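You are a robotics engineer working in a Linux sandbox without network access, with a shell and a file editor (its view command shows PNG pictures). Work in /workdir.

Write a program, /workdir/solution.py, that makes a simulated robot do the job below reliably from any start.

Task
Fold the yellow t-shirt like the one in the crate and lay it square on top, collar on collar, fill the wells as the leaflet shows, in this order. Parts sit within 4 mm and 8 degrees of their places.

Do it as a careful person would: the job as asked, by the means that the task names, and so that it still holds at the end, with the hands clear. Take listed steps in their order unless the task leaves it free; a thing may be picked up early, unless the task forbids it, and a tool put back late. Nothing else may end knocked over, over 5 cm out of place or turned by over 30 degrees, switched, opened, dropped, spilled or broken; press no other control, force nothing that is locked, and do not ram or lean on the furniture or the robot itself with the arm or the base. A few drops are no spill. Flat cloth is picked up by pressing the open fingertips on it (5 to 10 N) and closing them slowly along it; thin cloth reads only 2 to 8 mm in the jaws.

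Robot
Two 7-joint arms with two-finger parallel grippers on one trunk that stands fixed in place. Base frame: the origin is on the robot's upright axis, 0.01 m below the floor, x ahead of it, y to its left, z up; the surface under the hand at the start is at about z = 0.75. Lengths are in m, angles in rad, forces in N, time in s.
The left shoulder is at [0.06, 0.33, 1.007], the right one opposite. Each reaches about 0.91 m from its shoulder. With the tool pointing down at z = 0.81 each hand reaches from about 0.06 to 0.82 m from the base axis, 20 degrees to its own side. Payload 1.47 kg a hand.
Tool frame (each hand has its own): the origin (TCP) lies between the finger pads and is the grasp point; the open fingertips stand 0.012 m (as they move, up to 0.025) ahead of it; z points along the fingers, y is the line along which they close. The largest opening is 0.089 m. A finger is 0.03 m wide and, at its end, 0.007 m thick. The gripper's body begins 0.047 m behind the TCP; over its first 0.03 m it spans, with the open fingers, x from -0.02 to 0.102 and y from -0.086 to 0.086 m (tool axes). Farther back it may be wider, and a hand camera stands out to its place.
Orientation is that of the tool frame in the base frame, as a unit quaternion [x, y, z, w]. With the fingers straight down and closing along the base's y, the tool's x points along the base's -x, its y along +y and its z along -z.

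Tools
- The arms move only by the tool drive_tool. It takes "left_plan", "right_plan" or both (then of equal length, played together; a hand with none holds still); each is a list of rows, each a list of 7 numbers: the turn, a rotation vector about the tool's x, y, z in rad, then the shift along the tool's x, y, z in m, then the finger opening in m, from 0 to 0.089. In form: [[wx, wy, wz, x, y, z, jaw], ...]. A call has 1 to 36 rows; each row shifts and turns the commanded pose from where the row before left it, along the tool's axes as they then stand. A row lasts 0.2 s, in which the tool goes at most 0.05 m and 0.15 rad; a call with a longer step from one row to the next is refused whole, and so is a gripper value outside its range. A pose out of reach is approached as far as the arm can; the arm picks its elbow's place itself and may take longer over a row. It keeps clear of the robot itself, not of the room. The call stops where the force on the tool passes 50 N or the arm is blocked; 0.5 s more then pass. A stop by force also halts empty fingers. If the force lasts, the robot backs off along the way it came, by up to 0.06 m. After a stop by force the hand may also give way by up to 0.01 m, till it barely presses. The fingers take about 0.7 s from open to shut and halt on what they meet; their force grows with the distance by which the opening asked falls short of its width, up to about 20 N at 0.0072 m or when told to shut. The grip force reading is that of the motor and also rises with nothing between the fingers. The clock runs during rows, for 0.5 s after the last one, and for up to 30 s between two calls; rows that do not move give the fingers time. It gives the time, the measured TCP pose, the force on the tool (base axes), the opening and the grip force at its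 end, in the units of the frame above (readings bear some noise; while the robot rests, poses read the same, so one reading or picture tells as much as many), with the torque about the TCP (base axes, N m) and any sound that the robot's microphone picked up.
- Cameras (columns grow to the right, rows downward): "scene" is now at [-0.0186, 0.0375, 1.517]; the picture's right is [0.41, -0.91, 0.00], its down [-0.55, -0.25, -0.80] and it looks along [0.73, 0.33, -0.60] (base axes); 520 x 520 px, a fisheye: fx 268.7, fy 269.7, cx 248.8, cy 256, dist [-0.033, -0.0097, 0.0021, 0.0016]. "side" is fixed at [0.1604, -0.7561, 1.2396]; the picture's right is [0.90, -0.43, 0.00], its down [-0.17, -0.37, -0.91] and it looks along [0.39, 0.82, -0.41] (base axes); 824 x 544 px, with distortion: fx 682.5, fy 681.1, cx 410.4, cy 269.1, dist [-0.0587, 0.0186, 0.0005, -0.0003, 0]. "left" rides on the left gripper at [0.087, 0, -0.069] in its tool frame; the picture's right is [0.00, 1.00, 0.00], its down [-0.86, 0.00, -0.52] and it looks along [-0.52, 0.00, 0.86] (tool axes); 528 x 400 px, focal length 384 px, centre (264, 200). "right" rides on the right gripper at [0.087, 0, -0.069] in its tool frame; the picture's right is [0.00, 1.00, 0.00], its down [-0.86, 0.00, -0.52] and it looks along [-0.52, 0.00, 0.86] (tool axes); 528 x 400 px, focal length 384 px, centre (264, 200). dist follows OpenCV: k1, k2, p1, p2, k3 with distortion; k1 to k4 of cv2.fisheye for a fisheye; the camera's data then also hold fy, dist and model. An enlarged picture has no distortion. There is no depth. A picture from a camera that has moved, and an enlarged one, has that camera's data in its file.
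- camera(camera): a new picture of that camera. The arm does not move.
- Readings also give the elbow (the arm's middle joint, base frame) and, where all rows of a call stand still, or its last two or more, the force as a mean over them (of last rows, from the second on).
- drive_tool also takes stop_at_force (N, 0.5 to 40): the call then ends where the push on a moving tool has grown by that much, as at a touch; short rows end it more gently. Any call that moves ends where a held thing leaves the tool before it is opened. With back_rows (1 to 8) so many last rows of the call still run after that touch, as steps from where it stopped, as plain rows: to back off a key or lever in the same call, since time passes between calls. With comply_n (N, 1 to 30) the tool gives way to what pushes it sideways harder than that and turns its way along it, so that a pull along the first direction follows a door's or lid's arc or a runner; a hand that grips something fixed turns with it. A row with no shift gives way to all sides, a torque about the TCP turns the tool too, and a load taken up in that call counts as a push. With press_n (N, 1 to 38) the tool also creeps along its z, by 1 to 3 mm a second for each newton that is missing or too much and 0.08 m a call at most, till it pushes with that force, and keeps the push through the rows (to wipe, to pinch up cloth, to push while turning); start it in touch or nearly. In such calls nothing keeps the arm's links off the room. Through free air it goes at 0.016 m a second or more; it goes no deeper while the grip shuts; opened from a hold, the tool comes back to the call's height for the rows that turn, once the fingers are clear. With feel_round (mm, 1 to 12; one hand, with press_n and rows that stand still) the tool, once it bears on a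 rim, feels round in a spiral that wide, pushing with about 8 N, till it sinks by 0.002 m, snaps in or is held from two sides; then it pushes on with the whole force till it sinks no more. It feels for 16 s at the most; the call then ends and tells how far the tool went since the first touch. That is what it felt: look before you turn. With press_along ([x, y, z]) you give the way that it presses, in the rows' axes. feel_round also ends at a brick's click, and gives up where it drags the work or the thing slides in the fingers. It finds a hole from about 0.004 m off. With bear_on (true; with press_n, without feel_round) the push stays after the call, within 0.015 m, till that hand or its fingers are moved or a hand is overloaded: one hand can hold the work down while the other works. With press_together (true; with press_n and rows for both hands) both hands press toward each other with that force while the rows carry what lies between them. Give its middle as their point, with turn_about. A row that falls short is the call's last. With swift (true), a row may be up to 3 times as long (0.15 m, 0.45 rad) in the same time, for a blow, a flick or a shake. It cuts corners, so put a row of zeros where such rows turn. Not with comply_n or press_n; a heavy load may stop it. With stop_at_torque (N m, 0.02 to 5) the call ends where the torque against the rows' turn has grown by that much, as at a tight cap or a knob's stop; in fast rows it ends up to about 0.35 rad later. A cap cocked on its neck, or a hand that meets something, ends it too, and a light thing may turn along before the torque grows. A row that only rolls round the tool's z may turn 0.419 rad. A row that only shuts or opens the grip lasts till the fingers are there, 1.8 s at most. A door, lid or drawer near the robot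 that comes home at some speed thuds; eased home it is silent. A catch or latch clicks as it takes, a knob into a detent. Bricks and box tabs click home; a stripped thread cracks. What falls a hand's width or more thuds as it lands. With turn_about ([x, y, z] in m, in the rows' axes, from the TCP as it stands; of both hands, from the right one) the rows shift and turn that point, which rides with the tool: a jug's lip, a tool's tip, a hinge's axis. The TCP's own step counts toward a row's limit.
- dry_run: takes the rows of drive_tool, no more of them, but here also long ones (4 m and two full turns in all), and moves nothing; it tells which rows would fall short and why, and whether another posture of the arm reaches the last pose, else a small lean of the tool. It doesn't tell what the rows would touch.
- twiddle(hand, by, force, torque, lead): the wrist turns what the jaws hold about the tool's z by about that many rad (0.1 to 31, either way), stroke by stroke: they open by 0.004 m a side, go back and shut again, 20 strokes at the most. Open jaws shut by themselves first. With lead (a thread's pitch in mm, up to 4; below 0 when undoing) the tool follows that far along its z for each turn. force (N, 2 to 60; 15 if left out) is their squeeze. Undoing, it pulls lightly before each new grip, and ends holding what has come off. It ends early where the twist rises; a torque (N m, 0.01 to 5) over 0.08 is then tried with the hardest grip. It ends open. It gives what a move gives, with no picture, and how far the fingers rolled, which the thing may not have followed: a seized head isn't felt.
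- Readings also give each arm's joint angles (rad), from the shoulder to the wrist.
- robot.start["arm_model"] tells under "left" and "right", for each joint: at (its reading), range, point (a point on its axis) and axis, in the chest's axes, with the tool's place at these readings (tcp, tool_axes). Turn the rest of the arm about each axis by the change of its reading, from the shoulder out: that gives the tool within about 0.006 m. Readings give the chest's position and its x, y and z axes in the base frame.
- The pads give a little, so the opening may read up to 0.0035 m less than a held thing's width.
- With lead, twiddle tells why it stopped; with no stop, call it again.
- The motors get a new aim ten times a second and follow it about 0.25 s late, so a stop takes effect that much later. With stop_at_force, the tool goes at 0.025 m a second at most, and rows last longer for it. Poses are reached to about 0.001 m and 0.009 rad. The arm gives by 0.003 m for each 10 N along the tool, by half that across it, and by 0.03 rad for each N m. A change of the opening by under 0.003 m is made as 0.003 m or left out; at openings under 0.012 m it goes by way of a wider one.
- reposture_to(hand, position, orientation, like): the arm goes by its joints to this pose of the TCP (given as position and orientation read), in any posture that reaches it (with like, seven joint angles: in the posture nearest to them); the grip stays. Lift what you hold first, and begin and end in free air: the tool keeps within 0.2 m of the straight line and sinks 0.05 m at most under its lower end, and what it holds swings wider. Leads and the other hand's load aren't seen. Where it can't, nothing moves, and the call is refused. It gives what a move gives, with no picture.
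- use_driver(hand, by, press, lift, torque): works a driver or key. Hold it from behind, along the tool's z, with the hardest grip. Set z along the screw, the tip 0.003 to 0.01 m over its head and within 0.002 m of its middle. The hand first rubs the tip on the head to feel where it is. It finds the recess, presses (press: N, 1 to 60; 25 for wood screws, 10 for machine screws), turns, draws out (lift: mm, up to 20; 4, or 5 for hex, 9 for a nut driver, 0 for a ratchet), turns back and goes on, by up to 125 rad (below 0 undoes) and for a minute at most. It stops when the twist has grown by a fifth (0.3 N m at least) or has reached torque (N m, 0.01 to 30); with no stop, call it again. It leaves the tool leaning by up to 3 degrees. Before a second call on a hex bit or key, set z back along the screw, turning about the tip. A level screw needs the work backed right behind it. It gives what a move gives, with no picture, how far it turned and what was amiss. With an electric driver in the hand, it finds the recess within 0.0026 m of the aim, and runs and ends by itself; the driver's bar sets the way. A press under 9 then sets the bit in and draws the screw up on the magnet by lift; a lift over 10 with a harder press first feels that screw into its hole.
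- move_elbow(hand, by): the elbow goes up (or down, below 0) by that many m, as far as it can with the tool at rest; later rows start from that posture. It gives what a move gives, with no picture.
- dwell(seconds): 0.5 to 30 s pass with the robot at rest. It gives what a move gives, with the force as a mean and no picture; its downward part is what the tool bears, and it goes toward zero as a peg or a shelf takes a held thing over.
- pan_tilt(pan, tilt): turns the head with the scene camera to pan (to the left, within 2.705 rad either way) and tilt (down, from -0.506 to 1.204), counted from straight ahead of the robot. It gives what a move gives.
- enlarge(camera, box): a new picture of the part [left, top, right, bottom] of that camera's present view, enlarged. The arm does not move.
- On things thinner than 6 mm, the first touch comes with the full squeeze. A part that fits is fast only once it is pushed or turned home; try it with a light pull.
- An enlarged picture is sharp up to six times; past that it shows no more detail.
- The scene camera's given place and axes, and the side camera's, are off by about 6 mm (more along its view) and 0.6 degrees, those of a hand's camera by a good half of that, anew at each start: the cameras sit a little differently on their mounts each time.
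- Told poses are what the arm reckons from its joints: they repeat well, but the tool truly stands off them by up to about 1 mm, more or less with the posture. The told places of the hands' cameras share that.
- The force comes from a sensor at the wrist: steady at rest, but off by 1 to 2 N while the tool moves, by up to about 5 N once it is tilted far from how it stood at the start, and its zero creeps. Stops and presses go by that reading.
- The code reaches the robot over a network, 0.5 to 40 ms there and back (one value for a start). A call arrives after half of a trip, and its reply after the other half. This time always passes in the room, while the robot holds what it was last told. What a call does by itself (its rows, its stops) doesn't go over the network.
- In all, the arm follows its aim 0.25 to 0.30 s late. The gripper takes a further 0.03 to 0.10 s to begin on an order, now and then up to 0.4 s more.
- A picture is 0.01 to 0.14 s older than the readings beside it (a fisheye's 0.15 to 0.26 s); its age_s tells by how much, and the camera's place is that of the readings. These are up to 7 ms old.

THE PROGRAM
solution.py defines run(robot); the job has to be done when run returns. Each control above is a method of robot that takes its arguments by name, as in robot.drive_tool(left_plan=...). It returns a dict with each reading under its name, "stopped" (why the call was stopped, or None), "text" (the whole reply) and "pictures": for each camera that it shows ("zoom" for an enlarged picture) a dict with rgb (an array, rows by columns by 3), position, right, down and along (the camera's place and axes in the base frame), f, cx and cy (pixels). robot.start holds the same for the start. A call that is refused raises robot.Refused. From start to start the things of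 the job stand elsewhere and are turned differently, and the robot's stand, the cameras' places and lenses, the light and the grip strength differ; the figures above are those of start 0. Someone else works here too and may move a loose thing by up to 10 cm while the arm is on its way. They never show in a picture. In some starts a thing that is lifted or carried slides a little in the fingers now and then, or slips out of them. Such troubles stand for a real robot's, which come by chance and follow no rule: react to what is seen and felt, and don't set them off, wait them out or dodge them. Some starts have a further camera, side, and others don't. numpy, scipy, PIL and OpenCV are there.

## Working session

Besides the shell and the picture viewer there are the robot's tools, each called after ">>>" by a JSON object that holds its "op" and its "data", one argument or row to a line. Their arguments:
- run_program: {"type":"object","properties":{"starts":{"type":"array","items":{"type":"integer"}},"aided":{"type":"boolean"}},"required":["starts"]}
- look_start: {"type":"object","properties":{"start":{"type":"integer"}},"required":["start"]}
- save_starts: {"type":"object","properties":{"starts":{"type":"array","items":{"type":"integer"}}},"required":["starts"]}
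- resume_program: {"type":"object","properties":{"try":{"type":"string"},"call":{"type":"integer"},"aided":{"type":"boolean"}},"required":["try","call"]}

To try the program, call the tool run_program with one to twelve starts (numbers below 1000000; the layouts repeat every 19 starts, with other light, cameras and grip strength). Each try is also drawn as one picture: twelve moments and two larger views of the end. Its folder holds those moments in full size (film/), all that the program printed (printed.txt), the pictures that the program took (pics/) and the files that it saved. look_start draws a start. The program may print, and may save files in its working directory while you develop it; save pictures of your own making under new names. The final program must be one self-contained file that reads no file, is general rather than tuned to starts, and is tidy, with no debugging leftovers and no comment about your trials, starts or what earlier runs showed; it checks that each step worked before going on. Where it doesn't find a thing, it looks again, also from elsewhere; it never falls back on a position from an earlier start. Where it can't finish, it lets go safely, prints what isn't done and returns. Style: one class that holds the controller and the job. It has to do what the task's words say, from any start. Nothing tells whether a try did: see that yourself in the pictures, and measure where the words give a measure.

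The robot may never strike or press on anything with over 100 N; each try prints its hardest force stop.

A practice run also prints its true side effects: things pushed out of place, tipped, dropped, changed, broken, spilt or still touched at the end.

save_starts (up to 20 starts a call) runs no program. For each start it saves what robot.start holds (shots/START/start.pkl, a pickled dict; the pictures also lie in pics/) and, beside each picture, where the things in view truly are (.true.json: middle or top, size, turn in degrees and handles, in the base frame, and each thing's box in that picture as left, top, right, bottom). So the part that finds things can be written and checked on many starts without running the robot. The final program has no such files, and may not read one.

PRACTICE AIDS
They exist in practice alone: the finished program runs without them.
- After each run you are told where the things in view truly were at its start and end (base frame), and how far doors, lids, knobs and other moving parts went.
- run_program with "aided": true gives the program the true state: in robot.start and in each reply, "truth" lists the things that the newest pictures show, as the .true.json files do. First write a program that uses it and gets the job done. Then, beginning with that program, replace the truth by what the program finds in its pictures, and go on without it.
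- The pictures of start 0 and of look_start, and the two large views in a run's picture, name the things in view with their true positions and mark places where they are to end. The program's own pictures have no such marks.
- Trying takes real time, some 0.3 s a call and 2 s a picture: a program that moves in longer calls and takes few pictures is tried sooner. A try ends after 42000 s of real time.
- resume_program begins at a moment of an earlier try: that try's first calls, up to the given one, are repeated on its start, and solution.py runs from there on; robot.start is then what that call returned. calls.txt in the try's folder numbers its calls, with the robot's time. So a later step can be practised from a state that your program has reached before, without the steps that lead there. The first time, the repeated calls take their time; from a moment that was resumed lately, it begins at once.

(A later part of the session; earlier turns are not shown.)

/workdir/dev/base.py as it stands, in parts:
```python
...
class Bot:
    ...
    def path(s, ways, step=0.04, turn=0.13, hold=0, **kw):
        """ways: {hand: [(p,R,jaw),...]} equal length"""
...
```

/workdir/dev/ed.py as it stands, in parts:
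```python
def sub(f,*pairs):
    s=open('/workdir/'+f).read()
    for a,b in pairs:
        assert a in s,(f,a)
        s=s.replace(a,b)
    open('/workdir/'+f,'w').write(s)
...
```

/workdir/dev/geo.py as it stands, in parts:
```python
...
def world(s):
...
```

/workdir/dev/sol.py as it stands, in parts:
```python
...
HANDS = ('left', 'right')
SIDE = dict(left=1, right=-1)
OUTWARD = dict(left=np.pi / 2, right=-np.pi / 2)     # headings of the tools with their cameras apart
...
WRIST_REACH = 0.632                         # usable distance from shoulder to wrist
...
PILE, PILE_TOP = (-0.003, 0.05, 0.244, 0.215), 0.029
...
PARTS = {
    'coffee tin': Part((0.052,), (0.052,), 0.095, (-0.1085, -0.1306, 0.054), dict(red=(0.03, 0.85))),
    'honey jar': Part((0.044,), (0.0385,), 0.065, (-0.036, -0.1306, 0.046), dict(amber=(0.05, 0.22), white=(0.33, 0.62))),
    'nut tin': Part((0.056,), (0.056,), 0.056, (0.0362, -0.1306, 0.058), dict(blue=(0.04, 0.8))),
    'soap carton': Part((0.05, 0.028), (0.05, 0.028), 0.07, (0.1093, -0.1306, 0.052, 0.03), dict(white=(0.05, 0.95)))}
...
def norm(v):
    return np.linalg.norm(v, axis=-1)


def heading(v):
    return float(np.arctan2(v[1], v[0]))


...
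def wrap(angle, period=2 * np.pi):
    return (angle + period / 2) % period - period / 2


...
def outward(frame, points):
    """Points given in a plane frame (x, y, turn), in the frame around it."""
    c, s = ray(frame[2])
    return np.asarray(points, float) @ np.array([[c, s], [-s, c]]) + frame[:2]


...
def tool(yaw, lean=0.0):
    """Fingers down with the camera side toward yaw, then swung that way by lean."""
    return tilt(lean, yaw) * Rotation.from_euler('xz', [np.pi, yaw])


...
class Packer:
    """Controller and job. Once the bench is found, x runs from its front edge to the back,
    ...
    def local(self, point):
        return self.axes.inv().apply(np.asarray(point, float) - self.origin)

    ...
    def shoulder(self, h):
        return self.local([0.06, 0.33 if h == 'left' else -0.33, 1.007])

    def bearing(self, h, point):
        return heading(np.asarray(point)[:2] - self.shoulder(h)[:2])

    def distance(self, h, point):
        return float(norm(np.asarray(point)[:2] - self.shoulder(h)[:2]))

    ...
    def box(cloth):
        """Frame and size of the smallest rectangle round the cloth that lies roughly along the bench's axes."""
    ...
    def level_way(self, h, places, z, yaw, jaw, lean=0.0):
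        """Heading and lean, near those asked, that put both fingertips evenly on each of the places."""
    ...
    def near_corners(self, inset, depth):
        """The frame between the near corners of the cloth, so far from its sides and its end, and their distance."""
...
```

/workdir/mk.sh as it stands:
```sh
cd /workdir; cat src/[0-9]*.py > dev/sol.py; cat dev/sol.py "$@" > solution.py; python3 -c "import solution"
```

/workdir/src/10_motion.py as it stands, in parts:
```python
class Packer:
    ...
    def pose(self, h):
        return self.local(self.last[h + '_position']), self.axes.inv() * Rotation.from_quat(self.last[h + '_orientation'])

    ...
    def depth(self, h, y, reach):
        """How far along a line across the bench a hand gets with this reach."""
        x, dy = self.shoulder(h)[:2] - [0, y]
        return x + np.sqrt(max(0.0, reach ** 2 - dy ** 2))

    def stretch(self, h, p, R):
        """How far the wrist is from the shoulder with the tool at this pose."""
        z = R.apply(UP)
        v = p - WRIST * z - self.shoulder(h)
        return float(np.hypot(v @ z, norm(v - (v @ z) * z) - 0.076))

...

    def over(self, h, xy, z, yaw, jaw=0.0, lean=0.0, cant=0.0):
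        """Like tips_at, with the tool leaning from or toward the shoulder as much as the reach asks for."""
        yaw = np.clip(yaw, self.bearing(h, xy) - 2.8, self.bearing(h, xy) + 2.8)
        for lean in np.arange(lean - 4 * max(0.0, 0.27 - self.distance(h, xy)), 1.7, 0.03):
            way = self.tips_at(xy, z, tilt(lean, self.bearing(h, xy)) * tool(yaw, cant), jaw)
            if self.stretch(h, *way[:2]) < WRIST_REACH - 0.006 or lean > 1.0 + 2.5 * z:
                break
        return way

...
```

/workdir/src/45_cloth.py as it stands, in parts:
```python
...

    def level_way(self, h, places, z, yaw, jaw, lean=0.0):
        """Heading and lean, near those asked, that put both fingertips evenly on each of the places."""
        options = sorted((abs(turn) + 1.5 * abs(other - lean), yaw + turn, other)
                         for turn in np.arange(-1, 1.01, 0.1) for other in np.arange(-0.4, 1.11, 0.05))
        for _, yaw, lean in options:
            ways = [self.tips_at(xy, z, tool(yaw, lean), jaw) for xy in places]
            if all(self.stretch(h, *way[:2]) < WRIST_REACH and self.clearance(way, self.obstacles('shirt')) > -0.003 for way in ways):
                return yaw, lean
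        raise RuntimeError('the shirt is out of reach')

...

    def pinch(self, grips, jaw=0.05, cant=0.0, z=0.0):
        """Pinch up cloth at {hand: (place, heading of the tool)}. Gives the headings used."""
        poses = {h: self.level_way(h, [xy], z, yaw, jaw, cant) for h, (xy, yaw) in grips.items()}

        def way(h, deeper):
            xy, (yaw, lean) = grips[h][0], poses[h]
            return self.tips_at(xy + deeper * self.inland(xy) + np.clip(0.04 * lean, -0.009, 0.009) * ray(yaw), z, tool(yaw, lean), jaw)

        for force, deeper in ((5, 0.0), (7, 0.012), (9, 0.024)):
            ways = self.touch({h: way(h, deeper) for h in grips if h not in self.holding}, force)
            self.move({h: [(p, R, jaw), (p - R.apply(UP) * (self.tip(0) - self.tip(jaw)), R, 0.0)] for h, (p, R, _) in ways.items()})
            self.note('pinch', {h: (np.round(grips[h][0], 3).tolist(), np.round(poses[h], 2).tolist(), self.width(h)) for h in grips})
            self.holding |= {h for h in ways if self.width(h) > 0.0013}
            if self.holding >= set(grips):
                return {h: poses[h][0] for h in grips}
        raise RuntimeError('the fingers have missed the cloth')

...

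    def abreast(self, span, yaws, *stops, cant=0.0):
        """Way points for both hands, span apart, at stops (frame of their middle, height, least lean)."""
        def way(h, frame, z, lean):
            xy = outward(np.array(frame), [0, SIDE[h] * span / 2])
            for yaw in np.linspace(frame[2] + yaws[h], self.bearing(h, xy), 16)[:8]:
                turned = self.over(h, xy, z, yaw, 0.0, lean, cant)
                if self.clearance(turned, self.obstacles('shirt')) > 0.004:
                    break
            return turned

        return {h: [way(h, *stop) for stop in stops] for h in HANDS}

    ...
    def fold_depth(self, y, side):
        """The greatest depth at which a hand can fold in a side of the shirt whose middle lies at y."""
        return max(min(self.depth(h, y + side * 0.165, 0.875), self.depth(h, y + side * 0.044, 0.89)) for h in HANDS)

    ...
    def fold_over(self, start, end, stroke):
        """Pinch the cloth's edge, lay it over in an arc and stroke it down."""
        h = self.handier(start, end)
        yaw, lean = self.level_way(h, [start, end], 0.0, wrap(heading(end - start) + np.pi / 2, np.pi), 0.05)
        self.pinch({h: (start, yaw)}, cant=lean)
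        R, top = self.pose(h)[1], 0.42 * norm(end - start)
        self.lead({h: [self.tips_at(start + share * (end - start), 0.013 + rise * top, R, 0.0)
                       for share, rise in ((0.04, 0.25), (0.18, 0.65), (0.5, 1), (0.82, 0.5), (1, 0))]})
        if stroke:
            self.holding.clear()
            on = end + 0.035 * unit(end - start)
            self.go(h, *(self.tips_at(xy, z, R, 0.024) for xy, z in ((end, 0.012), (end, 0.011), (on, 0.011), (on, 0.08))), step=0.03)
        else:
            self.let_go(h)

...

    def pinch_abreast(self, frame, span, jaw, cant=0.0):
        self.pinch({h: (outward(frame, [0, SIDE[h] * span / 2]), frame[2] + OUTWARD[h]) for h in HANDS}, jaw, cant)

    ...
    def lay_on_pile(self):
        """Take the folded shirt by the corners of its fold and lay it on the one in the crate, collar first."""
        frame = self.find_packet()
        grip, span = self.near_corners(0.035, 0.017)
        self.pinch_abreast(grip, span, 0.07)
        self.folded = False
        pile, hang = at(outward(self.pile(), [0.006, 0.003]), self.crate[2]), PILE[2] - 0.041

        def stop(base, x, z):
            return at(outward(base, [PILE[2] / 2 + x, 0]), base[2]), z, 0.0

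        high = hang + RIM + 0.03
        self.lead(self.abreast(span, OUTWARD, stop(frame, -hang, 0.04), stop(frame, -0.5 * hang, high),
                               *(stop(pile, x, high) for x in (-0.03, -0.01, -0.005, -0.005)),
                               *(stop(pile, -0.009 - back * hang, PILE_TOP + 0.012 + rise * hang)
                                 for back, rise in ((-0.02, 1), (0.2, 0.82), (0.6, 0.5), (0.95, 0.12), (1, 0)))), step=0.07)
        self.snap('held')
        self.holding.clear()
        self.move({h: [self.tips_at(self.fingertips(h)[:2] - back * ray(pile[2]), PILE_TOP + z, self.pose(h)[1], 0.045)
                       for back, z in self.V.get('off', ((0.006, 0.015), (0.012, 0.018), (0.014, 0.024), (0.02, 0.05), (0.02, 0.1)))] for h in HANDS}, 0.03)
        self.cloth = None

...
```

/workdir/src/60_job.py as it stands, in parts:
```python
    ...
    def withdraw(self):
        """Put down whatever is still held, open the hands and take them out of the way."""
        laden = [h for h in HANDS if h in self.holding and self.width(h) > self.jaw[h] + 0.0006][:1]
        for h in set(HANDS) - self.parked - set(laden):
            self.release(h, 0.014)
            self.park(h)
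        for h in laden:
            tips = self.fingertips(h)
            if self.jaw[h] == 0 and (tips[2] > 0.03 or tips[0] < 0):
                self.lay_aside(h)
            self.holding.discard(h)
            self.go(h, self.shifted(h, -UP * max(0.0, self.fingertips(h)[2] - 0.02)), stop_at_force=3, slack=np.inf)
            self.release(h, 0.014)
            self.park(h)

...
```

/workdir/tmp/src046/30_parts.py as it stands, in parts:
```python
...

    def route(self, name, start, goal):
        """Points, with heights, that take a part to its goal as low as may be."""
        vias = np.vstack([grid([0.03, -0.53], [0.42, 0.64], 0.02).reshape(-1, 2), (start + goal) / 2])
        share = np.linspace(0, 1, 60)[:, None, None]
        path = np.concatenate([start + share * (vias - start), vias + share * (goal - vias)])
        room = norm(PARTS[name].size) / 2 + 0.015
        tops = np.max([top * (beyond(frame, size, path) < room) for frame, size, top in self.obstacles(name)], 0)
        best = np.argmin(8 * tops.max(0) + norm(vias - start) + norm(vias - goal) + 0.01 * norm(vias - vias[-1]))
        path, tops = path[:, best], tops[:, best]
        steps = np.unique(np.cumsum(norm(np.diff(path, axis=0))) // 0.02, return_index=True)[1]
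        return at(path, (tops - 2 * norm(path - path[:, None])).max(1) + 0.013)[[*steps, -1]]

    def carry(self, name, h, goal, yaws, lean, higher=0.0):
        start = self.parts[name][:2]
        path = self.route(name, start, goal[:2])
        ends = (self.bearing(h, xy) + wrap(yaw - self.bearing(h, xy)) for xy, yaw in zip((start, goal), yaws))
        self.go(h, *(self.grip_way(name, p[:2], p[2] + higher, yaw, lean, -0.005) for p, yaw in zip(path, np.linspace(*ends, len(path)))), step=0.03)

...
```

```bash
cd /workdir && grep -v "^\[[0-9]*\] lead" runs/051_start2018/log.txt | cut -c1-330 | tail -64 | head -26; cat > tmp/t.py <<'E'
import sys,pickle,glob,numpy as np
sys.path.insert(0,'dev'); from sol import *
class R: pass
def load(f):
    r=R(); r.start=pickle.load(open('shots/0/start.pkl','rb')); b=Packer(r); b.__dict__.update(pickle.load(open(f,'rb'))); return b
for f in ['runs/051_start2018/o22_obs.pkl']+[sorted(glob.glob(d+'/o*obs.pkl'))[-1] for d in glob.glob('runs/045_start*')+glob.glob('runs/051_start*')]:
  try:
    b=load(f); fr,size=b.box(b.bench[b.cloth])
    if abs(size-PILE[2:]).max()>0.04: continue
    grip,span=b.near_corners(0.035,0.017)
    print(f,np.round(grip,3),round(span,3),[np.round(b.level_way(h,[outward(grip,[0,SIDE[h]*span/2])],0,grip[2]+OUTWARD[h],0.07),2).tolist() for h in HANDS],[round(b.distance(h,grip),2) for h in HANDS],[round(b.bearing(h,grip),2) for h in HANDS])
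  except Exception as e: print(f,e)
E
python tmp/t.py; cat dev/geo.py | head -40
```

```text
[820] bear left -0.0009 [0.0266 1.9208 6.2   ]
[830] TRUE obs 48min [[437, -94, 19], [400, -84, 18], [126, -8, 37], [126, -132, 14], [10, -81, 3]] 0.46 top 0.0428
[840] touch left [ 0.0005 -0.0004  0.006 ] 2.1
[842] touch right [ 0.     -0.      0.0057] 1.9
[844] pinch {'left': ([0.016, -0.0], [1.57, -0.0], 0.0067), 'right': ([0.016, -0.143], [-1.57, -0.0], 0.0043)}
[848] HEM [ 0.2508 -0.0747  0.0407] -0.14 0.0501
[867] TRUE obs 52min [[249, -80, 9], [210, -81, 11], [153, -38, 10], [199, -147, 20], [290, -71, 4]] 0.24 top 0.0418
[867] PACKET [ 0.1783 -0.0818  0.23  ] [0.2325 0.2058] 0.9224
[882] slid [ 0.2946 -0.4256  0.0314] False [[2.6, 1.7, 0.5]]
[899] slid [ 0.2253 -0.4279  0.0354] False [[2.0, 2.1, 0.3]]
[916] slid [ 0.1566 -0.4306  0.0394] False [[1.1, 1.9, 0.7]]
[930] TRUE obs 53min [[249, -80, 9], [210, -81, 11], [153, -38, 10], [199, -147, 20], [290, -71, 4]] 0.24 top 0.0418
[930] PACKET [ 0.1779 -0.0816  0.24  ] [0.2324 0.2061] 0.9221
[933] REFUSED right it found no way there; nothing moved [-0.492, -0.574, -0.005, 2.351, -0.003, 1.164, 0.007] [ 0.9268  1.0854 -0.0841  0.6081 -0.2531  1.3127  1.2026]
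[943] touch left [ 0.0003 -0.0006  0.0112] 1.9
[947] SHORT right [ 0.0983 -0.1771  0.0025] [ 0.0969 -0.1774  0.0619] [0.661, 1.215, 0.578, 0.796, -0.939, 1.197, 1.482] time: 946.7
left_position: [0.4623, 0.2954, 0.7599]
left_orientation: [0.326, 0.945, -0.001, -0.002]
left_wrist_force: [-0.7, 0.0, 2.3]
left_mean force: [-0.71, -0.04, 2.4]
left_ft_torque: [0.05, -0.09, 0.0]
left_grip_width: 0.0701
left_grip_force: 0.5
left_joint angles: [2.251, -0.361, -2.227, 2.461, -0.581, 0.532, 2.985]
left_elbow: [0.1759, 0.407, 1.2701]
right_position: [0.5766, 0.2056, 0.7921
runs/051_start2018/o22_obs.pkl [ 0.081 -0.105  0.221] 0.143 [[1.79, -0.0], [-0.95, 0.35]] [0.46, 0.74] [-0.86, 0.21]
runs/045_start5003/o15_obs.pkl [ 0.092  0.419 -0.008] 0.143 [[1.56, -0.0], [-1.58, -0.0]] [0.57, 0.6] [-0.52, 0.68]
runs/045_start1127/o12_obs.pkl [ 0.108  0.415 -0.016] 0.154 [[1.56, -0.0], [-1.59, -0.0]] [0.58, 0.74] [-0.27, 0.76]
runs/045_start5052/o01_obs.pkl the shirt is out of reach
runs/045_start5061/o12_obs.pkl [ 0.106  0.106 -0.018] 0.143 [[1.55, -0.0], [-1.59, -0.1]] [0.58, 0.77] [-0.29, 0.7]
runs/045_start42/o20_obs.pkl [ 0.091 -0.072  0.034] 0.153 [[1.6, -0.0], [-2.04, -0.3]] [0.45, 0.76] [-0.8, 0.25]
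runs/045_start99/o17_obs.pkl [ 0.081 -0.07   0.105] 0.148 [[1.68, -0.0], [-1.97, -0.3]] [0.44, 0.75] [-0.81, 0.26]
runs/045_start118/o17_obs.pkl [ 0.093 -0.072  0.106] 0.156 [[1.68, -0.0], [-2.16, -0.3]] [0.45, 0.76] [-0.79, 0.25]
runs/045_start1253/o12_obs.pkl [0.105 0.265 0.169] 0.161 [[1.74, -0.0], [-1.4, -0.1]] [0.56, 0.77] [-0.14, 0.86]
runs/045_start1200/o11_obs.pkl [0.102 0.294 0.165] 0.157 [[1.74, -0.0], [-1.41, -0.25]] [0.53, 0.78] [-0.14, 0.85]
runs/045_start1251/o13_obs.pkl [0.1   0.311 0.105] 0.164 [[1.68, -0.0], [-1.47, -0.15]] [0.53, 0.78] [-0.05, 0.94]
runs/051_start2000/o14_obs.pkl [0.105 0.334 0.034] 0.137 [[1.61, -0.0], [-1.54, -0.0]] [0.46, 0.72] [-0.27, 0.85]
runs/051_start2015/o17_obs.pkl [ 0.122 -0.048  0.134] 0.144 [[1.7, -0.0], [-1.44, -0.15]] [0.43, 0.78] [-0.12, 0.9]
runs/051_start2012/o14_obs.pkl [0.102 0.117 0.077] 0.148 [[1.65, -0.0], [-1.49, -0.1]] [0.45, 0.78] [-0.1, 0.92]
runs/051_start2006/o14_obs.pkl [0.109 0.293 0.146] 0.135 [[1.72, -0.0], [-1.43, -0.1]] [0.5, 0.77] [-0.09, 0.93]
runs/051_start2017/o17_obs.pkl [0.125 0.242 0.176] 0.145 [[1.75, -0.0], [-1.4, -0.2]] [0.56, 0.77] [-0.2, 0.79]
runs/051_start2013/o17_obs.pkl [0.116 0.27  0.084] 0.145 [[1.66, -0.0], [-1.49, -0.15]] [0.58, 0.78] [-0.14, 0.85]
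runs/051_start2033/o18_obs.pkl [0.127 0.207 0.144] 0.135 [[1.71, -0.0], [-1.43, -0.25]] [0.42, 0.79] [-0.08, 0.91]
runs/051_start2035/o16_obs.pkl [0.106 0.214 0.175] 0.157 [[1.75, -0.0], [-1.4, -0.0]] [0.52, 0.75] [-0.24, 0.8]
runs/051_start6074/o21_obs.pkl [0.133 0.269 0.153] 0.136 [[1.72, -0.0], [-1.42, -0.3]] [0.61, 0.79] [-0.15, 0.8]
runs/051_start2018/o22_obs.pkl [ 0.081 -0.105  0.221] 0.143 [[1.79, -0.0], [-0.95, 0.35]] [0.46, 0.74] [-0.86, 0.21]
import sys;sys.path.insert(0,'/workdir/dev')
from off import *
def world(s):
    T={}
    for f in glob.glob(f'/workdir/shots/{s}/pics/*.true.json'):
        for t in json.load(open(f))['things']: T[t['name']]=t
    if 'gift crate' not in T: return None
    c=T['gift crate'];a=wrap(np.radians(c['yaw'])+np.pi/2,np.pi)
    b=Packer(type('R',(),dict(start=pickle.load(open(f'/workdir/shots/{s}/start.pkl','rb')))));b.origin[2]=c['foot_top_z'][0]
    b.rebase(at(outward(at(c['centre'][:2],a),[-0.28,0.1855]),a));b.crate=np.array([0.28,-0.1855,0])
    b.parts={n:at(b.local(T[n]['centre'])[:2],np.radians(T[n]['yaw'])-a) for n in PARTS if n in T}
    b.heap=b.local(T['yellow t-shirt']['centre'])[:2] if 'yellow t-shirt' in T else None
    return b
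if __name__=='__main__':
  for s in sorted(map(int,os.listdir('/workdir/shots')),key=lambda s:(s%19,s)):
    if s%19 in (0,1,4,6,9,17):
        b=world(s)
        if b: print(s%19,s,round(b.axes.as_rotvec()[2],2),*[(100*b.shoulder(h)[:2]).astype(int) for h in HANDS],'|',*[(100*p[:2]).astype(int) for p in b.parts.values()],b.heap)
```

```bash
cd /workdir && grep -v "^\[[0-9]*\] lead" runs/051_start2015/log.txt | grep -v "^left_\|^right_" | cut -c1-260 | head -30; echo; grep -v "^\[[0-9]*\] lead" runs/051_start5052/log.txt | grep -v "^left_\|^right_" | cut -c1-260 | grep -B3 -A3 "Trying\|Stopped"; cat > tmp/t.py <<'E'
import sys; sys.path.insert(0,'dev')
from geo import *
zs=[]
for s in sorted(map(int,os.listdir('/workdir/shots'))):
    b=world(s)
    if not b: continue
    zs.append(b.shoulder('left')[2])
    if s<19 or s in (5052,42):
      for f in glob.glob(f'/workdir/shots/{s}/pics/*scene*.true.json'):
        for t in json.load(open(f))['things']:
            if 'leaflet' in t['name']: print(s,np.round(b.local(t['centre']),3),t.get('size'),t.get('tilt'),t.get('foot_top_z'))
print(np.round(np.percentile(zs,[0,5,25,50,75,95,100]),3))
E
python tmp/t.py
```

```text
[0] {'rounds': 9, 'tries': 2, 'mid': 0.07}
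[81] PLAN -0.25 0.0 -0.25 0.0674 -0.0326 -0.045
[93] TRUE obs 2min [[182, 366, 3], [200, 418, 0], [248, 367, -1], [207, 543, 5], [266, 443, 0]] 0.2 top 0.0783
[124] top coffee tin 0.8193
[128] top coffee tin 0.6574
[133] grip coffee tin right [ 0. -0. -1.] 0.052 18.4
[157] top soap carton 0.7813
[162] top soap carton 0.725
[167] grip soap carton left [ 0. -0. -1.] 0.028 18.9
[188] top honey jar 0.7556
[193] top honey jar 0.8163
[198] grip honey jar left [ 0.2855  0.0765 -0.9553] 0.0435 18.5
[234] slid [ 0.2826 -0.1781  0.0006] False [[-0.3, 0.1, -0.7], [0.5, 1.2, 0.8]]
[260] TRUE obs 4min [[182, 366, 3], [200, 418, 0], [248, 367, -1], [207, 543, 5], [266, 443, 0]] 0.2 top 0.0783
[260] FIT [ 0.3049  0.3673 -0.3389] 0.0868 0.2353
[260] ROUND fan
[267] touch left [-0.0003 -0.0005  0.0075] 1.7
[269] pinch {'left': ([0.207, 0.533], [0.13, 0.15], 0.0025)}
[291] TRUE obs 8min [[269, 50, 12], [271, -119, 8], [145, -69, 24], [222, 423, 12], [249, 162, 13]] 0.36 top 0.0423
[302] touch left [ 0.0004 -0.0001  0.0043] 1.4
[305] touch right [0.0002 0.0005 0.0011] 1.1
[307] pinch {'left': ([0.22, 0.43], [0.04, -0.0], 0.0027), 'right': ([0.135, -0.066], [-0.07, 0.5], 0.0027)}
[313] span 0.5135
[313] print 9.8001
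[340] TRUE obs 14min [[377, 226, 0], [364, -121, 0], [27, -196, 23], [28, 326, 3], [114, 58, 5]] 0.77 top 0.0273
[340] FIT [ 0.3757  0.0489 -0.0355] 0.0071 0.032
[350] touch right [0.0013 0.0008 0.0013] 1.2
[352] bear right 0.0014 [-0.9322 -0.3178  5.7   ]
[359] pin 5.9
[364] pin 5.3

[384] pinch {'left': ([0.225, 0.406], [0.08, -0.0], 0.0024), 'right': ([0.13, -0.097], [-0.4, 0.65], 0.0032)}
[390] span 0.5124
[390] print 11.2673
Trying again: stopped in row 1 (left hand): the arm was blocked (arm near the other arm); the commanded pose is now the measured one
   AT [('persist', 1605), ('pack_shirt', 1650), ('unfold', 1415), ('observe', 1720), ('observe', 1027), ('look', 429), ('travel', 334), ('park', 360), ('glide', 343), ('move', 279)]
[401] TRUE trouble 16min [[437, 147, 11], [232, -116, 2], [-20, 44, -124], [207, 431, 7], [104, 186, 6]] 0.75 top 0.0238
[466] TRUE obs 17min [[437, 147, 11], [232, -116, 2], [-21, 44, -124], [207, 431, 7], [104, 186, 6]] 0.75 top 0.0238
--
[635] pinch {'left': ([0.449, -0.108], [0.21, -0.0], 0.0)}
   AT [('work', 1727), ('work', 1684), ('persist', 1605), ('pack_shirt', 1650), ('fold_sides', 1465), ('fold_over', 1422), ('pinch', 1229)]
[635] TRUE trouble 36min [[432, 64, 14], [471, -108, 2], [107, -230, 7], [131, -25, 21], [6, 32, 2]] 0.7 top 0.0478
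Stopped: the fingers have missed the cloth
[659] slid [ 0.2865 -0.4348  0.0223] False [[2.7, -2.9, 0.8]]
[682] slid [ 0.2833 -0.3676  0.0183] False [[3.2, -2.6, 1.4]]
[705] slid [ 0.2793 -0.3026  0.0074] False [[2.1, -2.7, 0.4]]
[0.257 0.258 0.263 0.268 0.272 0.276 0.277]
```

```bash
cd /workdir && grep -v "^\[[0-9]*\] lead" runs/051_start2015/log.txt | grep -v "^left_\|^right_" | cut -c1-260 | tail -32; grep -h -o '"name": "[a-z -]*"' shots/0/pics/*.true.json | sort | uniq -c; python - <<'E'
import sys; sys.path.insert(0,'/workdir/dev')
from geo import *
for s in list(range(19))+[42,5052]:
    if not os.path.exists(f'/workdir/shots/{s}'): continue
    b=world(s)
    if not b: continue
    T={}
    for f in glob.glob(f'/workdir/shots/{s}/pics/*.true.json'):
        for t in json.load(open(f))['things']: T[t['name']]=t
    print(s,[(n,np.round(b.local(t['centre']),2).tolist()) for n,t in T.items() if n not in PARTS and 'shirt' not in n and 'crate' not in n and 'centre' in t])
E
```

```text
[913] top nut tin 0.5945
[913] sits nut tin [ 0.0009 -0.0003  0.0177]
[924] well soap carton [0.0001 0.0002 0.    ] 0.7959
[938] top soap carton 0.704
[944] top soap carton 0.77
[949] grip soap carton left [ 0.2955 -0.     -0.9553] 0.028 18.2
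[954] SHORT left [ 0.3845 -0.3126  0.1071] [ 0.3303 -0.4551  0.0718] [0.562, 1.375, 0.122, 0.375, -0.325, 1.162, 0.744] time: 953.7
Trying again: the left arm falls short
   AT [('persist', 1605), ('fill_wells', 1674), ('move_part', 932), ('carry', 799), ('go', 289), ('move', 285)]
[954] TRUE trouble 56min [[356, -107, 35], [349, -154, 38], [311, -67, 36], [315, -161, 39], [386, -138, 32]] 0.27 top 0.0663
[954] MOVED soap carton [ 0.3333 -0.4558  0.0473] [ 0.0716 -0.3494  0.    ] 1
[954] MOVED soap carton [ 0.3333 -0.4558  0.0473] [ 0.0716 -0.3494  0.    ] 1
[960] SHORT left [ 0.329  -0.4528  0.17  ] [ 0.329  -0.4529  0.1172] [0.618, 1.25, -0.136, 0.482, -0.058, 1.169, 0.681] time: 959.7
Trying again: the left arm falls short
   AT [('persist', 1601), ('withdraw', 1593), ('park', 360), ('glide', 343), ('move', 285)]
[960] TRUE trouble 56min [[356, -107, 35], [349, -154, 38], [311, -67, 36], [315, -161, 39], [386, -138, 32]] 0.27 top 0.0663
[960] MOVED soap carton [ 0.3333 -0.4558  0.0333] [ 0.0716 -0.3494  0.    ] 0
[960] MOVED soap carton [ 0.3333 -0.4558  0.0333] [ 0.0716 -0.3494  0.    ] 0
[982] top coffee tin 0.5512
[982] sits coffee tin [0.0009 0.0017 0.016 ]
[990] top honey jar 0.6455
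[990] sits honey jar [0.0003 0.0013 0.016 ]
[998] top nut tin 0.6087
[998] sits nut tin [ 0.001  -0.0001  0.016 ]
[1044] well soap carton [0.0002 0.0003 0.    ] 0.7925
[1056] top soap carton 0.6428
[1059] top soap carton 0.7308
[1064] grip soap carton left [ 0.4794 -0.     -0.8776] 0.028 19.1
[1073] seated [0. 0.] 0.0092 [-0.6, -1.7, 4.4]
[1082] top soap carton 0.706
[1082] sits soap carton [-0.0006  0.0002  0.0017]
The crate is packed.
      4 "name": "coffee tin"
      4 "name": "honey jar"
      4 "name": "nut tin"
      4 "name": "soap carton"
      4 "name": "yellow t-shirt"
1 []
2 []
3 []
4 []
5 []
6 []
7 []
8 []
10 []
11 []
12 []
13 []
14 []
15 []
16 []
18 []
```

```bash
cd /workdir && cat > tmp/e.py <<'E'
import sys; sys.path.insert(0,'/workdir/dev')
from ed import *
sub('src/45_cloth.py',
("def level_way(self, h, places, z, yaw, jaw, lean=0.0):","def level_way(self, h, places, z, yaw, jaw, lean=0.0, most=1.1):"),
("for other in np.arange(-0.4, 1.11, 0.05))\n        for _, yaw, lean in options:","for other in np.arange(-0.4, most + 0.01, 0.05))\n        for reach, (_, yaw, lean) in product((WRIST_REACH, WRIST_REACH + 0.007), options):"),
("if all(self.stretch(h, *way[:2]) < WRIST_REACH and","if all(self.stretch(h, *way[:2]) < reach and"),
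("def pinch(self, grips, jaw=0.05, cant=0.0, z=0.0):","def pinch(self, grips, jaw=0.05, cant=0.0, z=0.0, most=1.1):"),
("self.level_way(h, [xy], z, yaw, jaw, cant) for","self.level_way(h, [xy], z, yaw, jaw, cant, most) for"),
("y + side * 0.165, 0.875), self.depth(h, y + side * 0.044, 0.89))","y + side * 0.165, 0.87), self.depth(h, y + side * 0.044, 0.885))"),
("wrap(heading(end - start) + np.pi / 2, np.pi), 0.05)","wrap(heading(end - start) + np.pi / 2, np.pi), 0.05, 0.35 * (start[0] > 0.38))"),
("""    def pinch_abreast(self, frame, span, jaw, cant=0.0):
""","""    def pinch_abreast(self, frame, span, jaw):
        \"\"\"Pinch with both hands side by side, neither wrist leaning toward the other.\"\"\"
"""),
("for h in HANDS}, jaw, cant)","for h in HANDS}, jaw, most=0.0)"),
("[0.006, 0.003]","[0.004, 0.005]"),
("def abreast(self, span, yaws, *stops, cant=0.0):","def abreast(self, span, yaws, *stops):"),
("self.over(h, xy, z, yaw, 0.0, lean, cant)","self.over(h, xy, z, yaw, 0.0, lean)"),
)
sub('src/10_motion.py',("def over(self, h, xy, z, yaw, jaw=0.0, lean=0.0, cant=0.0):","def over(self, h, xy, z, yaw, jaw=0.0, lean=0.0):"),("* tool(yaw, cant), jaw)","* tool(yaw), jaw)"))
sub('src/30_parts.py',
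('''    def route(self, name, start, goal):
        """Points, with heights, that take a part to its goal as low as may be."""''','''    def route(self, name, h, start, goal):
        """Points, with heights, that take a part to its goal as low as may be within the reach of a hand."""'''),
("""        share = np.linspace(0, 1, 60)[:, None, None]
""","""        vias = vias[norm(vias - self.shoulder(h)[:2]) <= max(0.72, self.distance(h, start), self.distance(h, goal))]
        share = np.linspace(0, 1, 60)[:, None, None]
"""),
("self.route(name, start, goal[:2])","self.route(name, h, start, goal[:2])"))
sub('src/60_job.py',("for h in set(HANDS) - self.parked - set(laden):","for h in sorted(set(HANDS) - self.parked - set(laden), key=lambda h: -self.pose(h)[0][2]):"))
E
python tmp/e.py; grep -n "cant" src/*.py | cut -c1-160; grep -n "\.over(" src/*.py | cut -c1-200; cat dev/strip.py; cat src/20_see.py src/22_cal.py src/24_fit.py
```

```text
src/45_cloth.py:32:    def pinch(self, grips, jaw=0.05, cant=0.0, z=0.0, most=1.1):
src/45_cloth.py:34:        poses = {h: self.level_way(h, [xy], z, yaw, jaw, cant, most) for h, (xy, yaw) in grips.items()}
src/45_cloth.py:240:        self.pinch({h: (start, yaw)}, cant=lean)
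src/45_cloth.py:65:                turned = self.over(h, xy, z, yaw, 0.0, lean)
src/45_cloth.py:77:        self.lead(dict(left=[self.over('left', xy, z, yaw + share * (turned - yaw)) for xy, z, share in (
src/45_cloth.py:79:        self.lead(dict(left=[self.over('left', xy, z, turned) for xy, z in (
src/45_cloth.py:136:        self.bear_down('right', self.over('right', pin, 0.0, bearing, 0.024, 0.8), bear_on=True)
src/45_cloth.py:144:            ways = [self.over('left', xy, z, np.pi / 2, 0.016) for xy, z in ((start, 0.05), (start, 0.008), (end, 0.008))]
src/45_cloth.py:355:        self.go(h, *(self.over(h, xy, z, self.yaw(h)) for xy, z in stops), slack=np.inf)
import re,glob,ast
s=''.join(open(f).read() for f in sorted(glob.glob('/workdir/src/[0-9]*.py')))
s=re.sub(r"    def note\(self.*\n.*\n\n","",s)
s=re.sub(r"(?m)^ +self\.(note|snap|end|trouble)\(.*\)\n","",s)
while 'self.V.get(' in s:
    i=s.index('self.V.get(');j=i+11;d=1
    while d: d+={'(':1,')':-1}.get(s[j],0);j+=1
    s=s[:i]+s[i+11:j-1].split(', ',1)[1]+s[j:]
s=s.replace("Refused as e:","Refused:")
s=re.sub(r"\n*(?=^(def|class) )","\n\n\n",s,flags=re.M)
s=re.sub(r"\n{4,}","\n\n\n",s).rstrip()+"\n\n\ndef run(robot):\n    Packer(robot).run()\n"
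assert 'self.V' not in s and 'note(' not in s
t=ast.parse(s)
for f in ast.walk(t):
    if isinstance(f,ast.FunctionDef):
        if len(re.findall(r'\b'+f.name+r'\b',s))<2 and f.name!='__init__': print('unused def',f.name)
        st={n.id for n in ast.walk(f) if isinstance(n,ast.Name) and isinstance(n.ctx,ast.Store)}|{a.arg for a in f.args.args}
        un=st-{n.id for n in ast.walk(f) if isinstance(n,ast.Name) and isinstance(n.ctx,ast.Load)}-{'_'}
        if un: print('unused',f.name,un)
open('/workdir/solution.py','w').write(s);print(s.count('\n'),'lines, widest',max(map(len,s.split('\n'))))

    # ------------------------------------------------------------------ finding the bench, the crate and the parts

    def find_crate(self, shots, guess, span, turn, cell):
        levels = {RIM: outline(CRATE, CRATE_INSIDE), STRIP: outline(*(part.well for part in PARTS.values()))}
        return next(self.matches(shots, levels, guess, span, np.arange(-turn, turn + 1e-6, 8 * cell), cell))

    def search(self):
        """Look round with both hands until the crate shows. Gives its rough frame."""
        for h, bearings in (('right', (0.3, -0.3)), ('left', (-0.4, 0.1)), ('right', (0.8, -0.9)), ('left', (0.7, -0.9))):
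            for bearing in bearings:
                middle = self.shoulder(h)[:2] + 0.64 * ray(bearing)
                frame, score = self.find_crate([self.look(h, middle, 0.64, slant=0.3)], at(middle, 0.0), 0.35, 1.1, 0.003)
                if 0.17 < score < 0.4:
                    frame, score = self.find_crate([self.look(h, frame[:2], 0.6, slant=0.2)], frame, 0.1, 0.3, 0.003)
                if score > 0.3:
                    return frame
            self.park(h)
        raise RuntimeError('the crate is nowhere in sight')

    def find_front_edge(self, shots):
        """A frame on the bench's front edge, with x across it."""
        along = np.arange(-0.45, 0.45, 0.003)
        line = np.stack([0 * along, along], -1), 0 * along
        return next(self.matches(shots, {0.0: line}, np.zeros(3), (0.07, 0.002), np.arange(-0.1, 0.1, 0.004), 0.002))

    def rebase(self, frame, z=0.0):
        self.origin = self.origin + self.axes.apply(at(frame[:2], z))
        self.axes = self.axes * Rotation.from_euler('z', frame[2])

    def survey(self):
        """Find the crate, calibrate both hand cameras and set the bench frame."""
        self.park(*HANDS)
        crate = self.search()
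        self.rebase(at(outward(crate, [-0.28, CRATE[3] / 2]), crate[2]))
        self.park(*HANDS)
        shots, heights = [], []
        for h in HANDS:
            aim = np.array([0.16, np.clip(self.shoulder(h)[1], -0.27, 0.3)])
            views = [self.look(h, aim + offset, *view) for offset, *view in (
                ((0, 0), 0.58, 0, 0), ((0, 0.13), 0.45, 1.4, 0.1), ((0, 0), 0.3, 1.4, 0),
                ((0.1, 0), 0.45, 0, 0.45), ((0, 0), 0.3, -1.4, 0), ((0, -0.13), 0.45, -1.4, 0.1))]
            heights.append(self.calibrate(h, views, aim))
            shots += views
            self.park(h)
        self.rebase(np.zeros(3), min(np.mean(heights), min(heights) + 0.0015))
        edge, score = self.find_front_edge(shots)
        if score < 0.25:
            raise RuntimeError("the bench's edge does not show")
        self.rebase(edge)
        self.crate = np.array([0.28, -CRATE[3] / 2, 0.0])
        self.locate_crate()

    def locate_crate(self):
        h = self.nearer(self.crate)
        for turn, span in ((0.0, 0.12), (0.7, 0.3), (-0.7, 0.3)):
            shot = self.look(h, self.crate[:2] - [0.03, 0], 0.55, turn)
            frame, score = self.find_crate([shot], self.crate, span, 0.5, 0.003)
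            if score > 0.25:
                self.crate = self.find_crate([shot], frame, 0.012, 0.024, 0.001)[0]
                return
        raise RuntimeError('the crate is no longer in sight')

    def take_stock(self, mishaps=()):
        """See which parts sit in their wells, find the others, and stand up again any that has fallen."""
        self.done = [name for name in self.done if name not in PARTS or self.sits(name)]
        self.parts = {name: self.well(name) for name in PARTS if name in self.done}
        barred, self.ruled_out = [(self.crate, CRATE[2:])] + [(frame, (0.03,)) for frame in self.ruled_out], []
        for x, ys in ((0.1, (-0.45, -0.25, -0.05, 0.15)), (0.32, (-0.52, -0.36, -0.2, -0.04)), (0.14, (0.15, 0.4, 0.65)),
                      (0.04, (-0.55, -0.35, -0.15, 0.05))):
            if len(self.parts) < len(PARTS):
                shots = [self.look(self.nearer((x, y)), (x, y), 0.45, slant=0.4) for y in ys]
                for name in set(PARTS) - set(self.parts):
                    frame = self.find_standing(name, shots, [x + 0.06, np.mean(ys)], (0.2, np.ptp(ys) / 2 + 0.15))
                    if frame is not None and all(beyond(*place, frame[:2]) > 0 for place in barred):
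                        self.parts[name] = frame
        for name in PARTS:
            if name not in self.parts:
                self.recover(name, *self.find_fallen(name, mishaps))

    def find_fallen(self, name, mishaps):
        """Look for a part's colours, first where things went wrong, and then closely at what shows them.
        Gives the part's middle and its turn."""
        fits, enough = [(0.0,)], 0.08 if len(PARTS[name].size) == 1 else 0.15
        for xy in [*mishaps, (0.2, -0.36), (0.2, -0.1), (0.2, 0.2), (0.2, 0.5)]:
            for place in islice(self.sightings(name, self.look_around(at(xy, RIM), 0.45)), 4):
                views = self.look_around(place, 0.31)
                fits.append(self.fit_part(name, views, self.fit_part(name, views, place)[1]))
                self.note('FALLEN', name, place, *fits[-1][:2], fits[-1][2].apply(UP))
                if fits[-1][0] > enough + 0.1:
                    break
            score, *pose = max(fits, key=lambda fit: fit[0])
            if score > enough:
                return pose
        raise RuntimeError('the %s is nowhere in sight' % name)

    def triangulate(self, shots, pixels, valid, slack):
        """Where features (pixels per picture) lie, and by what angles their lines of sight miss them."""
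        eyes, lines = map(np.array, zip(*(self.sight(s, p) for s, p in zip(shots, pixels))))
        eyes = eyes + slack
        across = (np.eye(3) - lines[..., None] * lines[..., None, :]) * valid[..., None, None]
        points = np.linalg.solve(across.sum(0), np.einsum('snij,sj->ni', across, eyes)[..., None])[..., 0]
        away = points - eyes[:, None]
        return points, np.einsum('snij,snj->sni', across, away / norm(away)[..., None])[valid]

    def calibrate(self, h, shots, middle):
        """Work out how a hand's camera sits on its mount. Gives the height at which it sees the bench top."""
        cell = 0.0012
        XY = grid(middle - 0.3, middle + 0.3, cell)
        maps, seen = [], []
        for shot in shots:
            grey = np.log(self.sample(shot, shot['rgb'], at(XY, 0.01)).sum(-1, dtype=np.float32) + 30)
            grey = cv2.GaussianBlur(grey, (0, 0), 1.0) - cv2.GaussianBlur(grey, (0, 0), 5)
            grey /= np.sqrt(cv2.GaussianBlur(grey ** 2, (0, 0), 8)) + 0.01
            maps.append(np.clip(128 + 50 * grey, 0, 255).astype(np.uint8))
            seen.append(cv2.erode((self.sample(shot, self.unhidden(shot), at(XY, 0.01)) > 0.99).astype(np.uint8), disc(16)))
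        first = cv2.goodFeaturesToTrack(maps[0], 700, 0.02, 10, mask=seen[0], blockSize=11)
        tracks, valid = [], []
        for image, shown in zip(maps, seen):
            there, found, error = cv2.calcOpticalFlowPyrLK(maps[0], image, first, None, winSize=(23, 23), maxLevel=2)
            back = cv2.calcOpticalFlowPyrLK(image, maps[0], there, None, winSize=(23, 23), maxLevel=2)[0]
            shown = cv2.remap(shown, there, None, cv2.INTER_NEAREST)
            valid.append(((found > 0) & (shown > 0) & (error < 22) & (norm(back - first) < 0.4))[:, 0])
            tracks.append(XY[0, 0] + cell * there[:, 0, ::-1])
        keep = np.sum(valid, 0) >= 3
        if keep.sum() < 25:
            raise RuntimeError('the %s camera shows too little detail' % h)
        valid = np.array(valid)[:, keep]
        pixels = [self.project(shot, at(track[keep], 0.01)) for shot, track in zip(shots, tracks)]
        scatter = np.array([0.003, 0.003, 0.007] + [0.006] * 3 + [0.0008] * 3 * len(shots))

        def scene(x):
            self.mount[h], slack = np.split(x * scatter, [6])
            return self.triangulate(shots, pixels, valid, slack.reshape(-1, 3))

        best = least_squares(lambda x: np.append(scene(x)[1] / 0.0007, x), 0 * scatter, loss='soft_l1', f_scale=1.5).x
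        heights = scene(best)[0][:, 2]
        crowd = (abs(heights - heights[:, None]) < 0.002).sum(1)
        lowest = heights[crowd > 0.5 * crowd.max()].min()
        return np.median(heights[abs(heights - lowest - 0.001) < 0.004])

    def edge_map(self, shots, XY, z):
        """The edges that the pictures show at height z, as vectors at twice their angle."""
        total, count = 0.0, 0.0
        for shot in shots:
            image = cv2.GaussianBlur(shot['rgb'].astype(np.float32), (0, 0), 0.5)
            image = cv2.GaussianBlur(np.log(self.sample(shot, image, at(XY, z)) + 25), (0, 0), 0.7)
            edge = ((np.gradient(image, axis=0) + 1j * np.gradient(image, axis=1)) ** 2).mean(-1)
            seen = cv2.erode(self.sample(shot, self.unhidden(shot), at(XY, z)), disc(3)) > 0.99
            total = total + seen * edge / (abs(edge) + 0.06 * np.sqrt(abs(edge)) + 1e-9)
            count = count + seen
        return np.dstack([total.real, total.imag]).astype(np.float32) / np.maximum(count, 1, dtype=np.float32)[..., None]

    def matches(self, shots, levels, guess, span, turns=(0.0,), cell=0.001):
        """Frames near guess in which outlines, {height: outline}, lie on edges, best first, with scores up to 1."""
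        extent = int(max(norm(points).max() for points, _ in levels.values()) / cell) + 2
        reach = (extent + 4) * cell + np.asarray(span)
        XY = grid(guess[:2] - reach, guess[:2] + reach, cell)
        levels = [(self.edge_map(shots, XY, z), *shape) for z, shape in levels.items()]

        def everywhere(turn, edges, points, normals):
            kernel = np.zeros((2 * extent + 1, 2 * extent + 1, 2), np.float32)
            index = np.round(outward(np.array([extent, extent, turn]), points / cell)).astype(int)
            np.add.at(kernel, tuple(index.T), ray(2 * (normals + turn)) / len(points))
            return sum(cv2.filter2D(edges[..., k], -1, kernel[..., k], borderType=cv2.BORDER_CONSTANT) for k in (0, 1))

        def around(places, turn, edges, points, normals):
            index = (places[:, None] + outward(np.array([0, 0, turn]), points) - XY[0, 0]) / cell
            found = cv2.remap(edges, index[..., ::-1].astype(np.float32), None, cv2.INTER_CUBIC)
            return (found * ray(2 * (normals + turn))).sum(-1).mean(-1)

        table = np.array([np.mean([everywhere(guess[2] + turn, *level) for level in levels], 0) for turn in turns])
        table[:, (abs(XY - guess[:2]) > span).any(-1)] = -1
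        while table.max() > -1:
            k, i, j = np.unravel_index(table.argmax(), table.shape)
            table[:, norm(XY - XY[i, j]) < 0.012] = -1
            places = XY[i, j] + grid([-1.5, -1.5], [1.6, 1.6], 0.15).reshape(-1, 2) * cell
            fine = guess[2] + turns[k] + (np.linspace(-1, 1, 15) * (turns[1] - turns[0]) if len(turns) > 1 else np.zeros(1))
            scores = np.array([np.mean([around(places, turn, *level) for level in levels], 0) for turn in fine])
            k, i = np.unravel_index(scores.argmax(), scores.shape)
            yield np.array([*places[i], fine[k]]), scores.max()

    def tops(self, name, shots, near, span, base=0.0):
        """Frames in which the pictures show the top of a part standing at height base, best first, with their scores."""
        part = PARTS[name]
        turns = np.arange(0, np.pi, 0.1) if len(part.size) > 1 else (0.0,)
        return self.matches(shots, {base + part.height: outline((0, 0, *part.top))}, at(near[:2], 0.0), span, turns)

    def find_top(self, name, shots, near, base=0.0):
        frame, score = next(self.tops(name, shots, near, 0.02, base))
        self.note('top', name, score)
        return frame if score > 0.4 else None

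    def layers(self, name, shots):
        """Each picture with what tells a part in it: brightness, what is not hidden, and the masks of its colours."""
        return [(shot, cv2.GaussianBlur(np.dstack([np.log(shot['rgb'] + np.float32(25)), self.unhidden(shot),
                                                   *map(colours(shot['rgb']).get, LEAVES | PARTS[name].bands)]), (0, 0), 0.7))
                for shot in shots]

    def likeness(self, name, layers, middles, turns, blur):
        """How well a part in each of many poses fits the edges and the colours of the pictures."""
        part, axes, tally = PARTS[name], turns.as_matrix(), 0.0
        ring, normals, top, _ = (a[::2] for size in (part.size, part.top) for a in outline((0, 0, *size)))
        posts, half = ring if len(part.size) == 1 else np.sign(ring) * part.size / 2, part.height / 2
        for shot, image in layers:
            def seen(points):
                return self.sample(shot, image, middles[:, None] + points @ axes.swapaxes(1, 2))

            eye = (self.camera(shot)[0] - middles)[:, None] @ axes
            facing = np.maximum(((eye[..., :2] - ring) * ray(normals)).sum(-1) / norm(eye), 0)
            aside = (eye[..., 0] * posts[:, 1] - eye[..., 1] * posts[:, 0]) / norm(eye[..., :2] - posts)
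            sides = at(posts[np.stack([aside.argmin(1), aside.argmax(1)] * 12, 1)], np.linspace(-0.9, 0.6, 24) * half)
            edge = np.concatenate([sides, at(ring, -half) + 0 * eye, at(top, half) + 0 * eye], 1)
            shown = np.concatenate([facing >= 0, (facing > 0) | (eye[..., 2] < -half), (facing > 0) | (eye[..., 2] > half)], 1)
            across = np.cross(edge - eye, np.concatenate([[UP] * 24, *[at(ray(normals + np.pi / 2), 0.0)] * 2]))
            outer, inner = (seen(edge + side * blur * across / norm(across)[..., None]) for side in (1, -1))
            terms = [(1 - 0.25 / (0.25 + norm((outer - inner)[..., :3])), shown * (outer[..., 3] * inner[..., 3] > 0.98))]
            for k, band in enumerate((LEAVES | part.bands).values()):
                wall = seen(at(np.tile(ring, (5, 1)), np.linspace(*band, 5).repeat(24) * part.height - half))
                terms.append((wall[..., 4 + k], wall[..., 3] * np.tile(facing, 5)))
            if len(part.size) > 1:      # a carton's ends have the colour of its sides
                end = seen(at(0.6 * top, half) * np.where(UP, np.sign(eye), 1))
                terms[-1] = np.concatenate([terms[-1], (end[..., -1], end[..., 3] * abs(eye[..., 2]) / norm(eye))], -1)
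            tally = tally + np.array([((value * weight).sum(1), weight.sum(1) + 0.5) for value, weight in terms])
        edges, leaves, *tints = tally[:, 0] / tally[:, 1]
        enough = np.minimum(tally[0, 1] / 100, 1)
        return enough * edges ** 3 * (1 + leaves) * np.exp(np.log(np.add(tints, 0.03)).mean(0))

    def find_standing(self, name, shots, near, span):
        """The frame in which the pictures show a part standing on the bench, or None."""
        frames, scores = map(np.array, zip(*islice(self.tops(name, shots, near, span), 12)))
        scores *= self.likeness(name, self.layers(name, shots), at(frames[:, :2], PARTS[name].height / 2),
                                Rotation.from_rotvec(frames[:, 2:] * UP), 0.003)
        return frames[scores.argmax()] if scores.max() > (0.02 if len(PARTS[name].size) == 1 else 0.06) else None

    def fit_part(self, name, shots, near):
        """How well a part fits the pictures near a point, however it lies, with its middle and its turn."""
        layers, chance, found = self.layers(name, shots), np.random.default_rng(0), {}
        for tipped in (0.0, 0.9, np.pi / 2):
            middles = near + chance.normal(0, [0.008, 0.008, 0.015], (1000, 3))
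            turns = Rotation.from_euler('zxz', chance.normal([0, tipped, 0], [9, 0.15, 9], (1000, 3)))
            for spread in np.geomspace(0.005, 0.0004, 16):
                scores = self.likeness(name, layers, middles, turns, 0.0015 + spread) * (turns.apply(UP)[:, 2] > -0.6)
                best = np.argsort(-scores)[:30].repeat(8)
                found[tipped] = scores[best[0]], middles[best[0]], turns[best[0]]
                flips = Rotation.from_euler('zx', np.pi * (chance.random((len(best), 2)) < 0.1) * [0.5, 1])
                middles = middles[best] + chance.normal(0, 0.8 * spread, (len(best), 3))
                turns = turns[best] * flips * Rotation.from_rotvec(chance.normal(0, 30 * spread, (len(best), 3)))
        return max(found.values(), key=lambda fit: fit[0])

    def sightings(self, name, shots):
        """Points over the bench at which all pictures that show them have a part's colours, likeliest first."""
        XY = grid([0.0, -0.62], [0.5, 0.7], 0.007)
        places = np.concatenate([at(XY, z) for z in np.arange(0.02, 0.1, 0.01)])
        total, count = 0.0, 0.0
        for shot in shots:
            masks = colours(cv2.GaussianBlur(shot['rgb'], (0, 0), 1.0))
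            spread = 0.015 * shot['f'] / self.camera(shot)[0][2]
            tint = np.mean([np.log(cv2.GaussianBlur(masks[colour].astype(np.float32), (0, 0), spread) + 0.001) for colour in PARTS[name].bands], 0)
            seen = self.sample(shot, self.unhidden(shot), places) > 0.99
            total, count = total + seen * self.sample(shot, tint, places), count + seen
        tint = np.where(count > 2, np.exp(total / np.maximum(count, 1)), 0.0).ravel()
        places, least = places.reshape(-1, 3), max(0.015, 0.3 * tint.max())
        while tint.max() > least:
            yield places[tint.argmax()]
            tint[norm(places - places[tint.argmax()]) < 0.05] = 0
```

```bash
cd /workdir && sh mk.sh && python tmp/t.py >/dev/null; python dev/strip.py && python -c "import solution" && cp solution.py tmp/clean052.py
```

```text
1665 lines, widest 149
```

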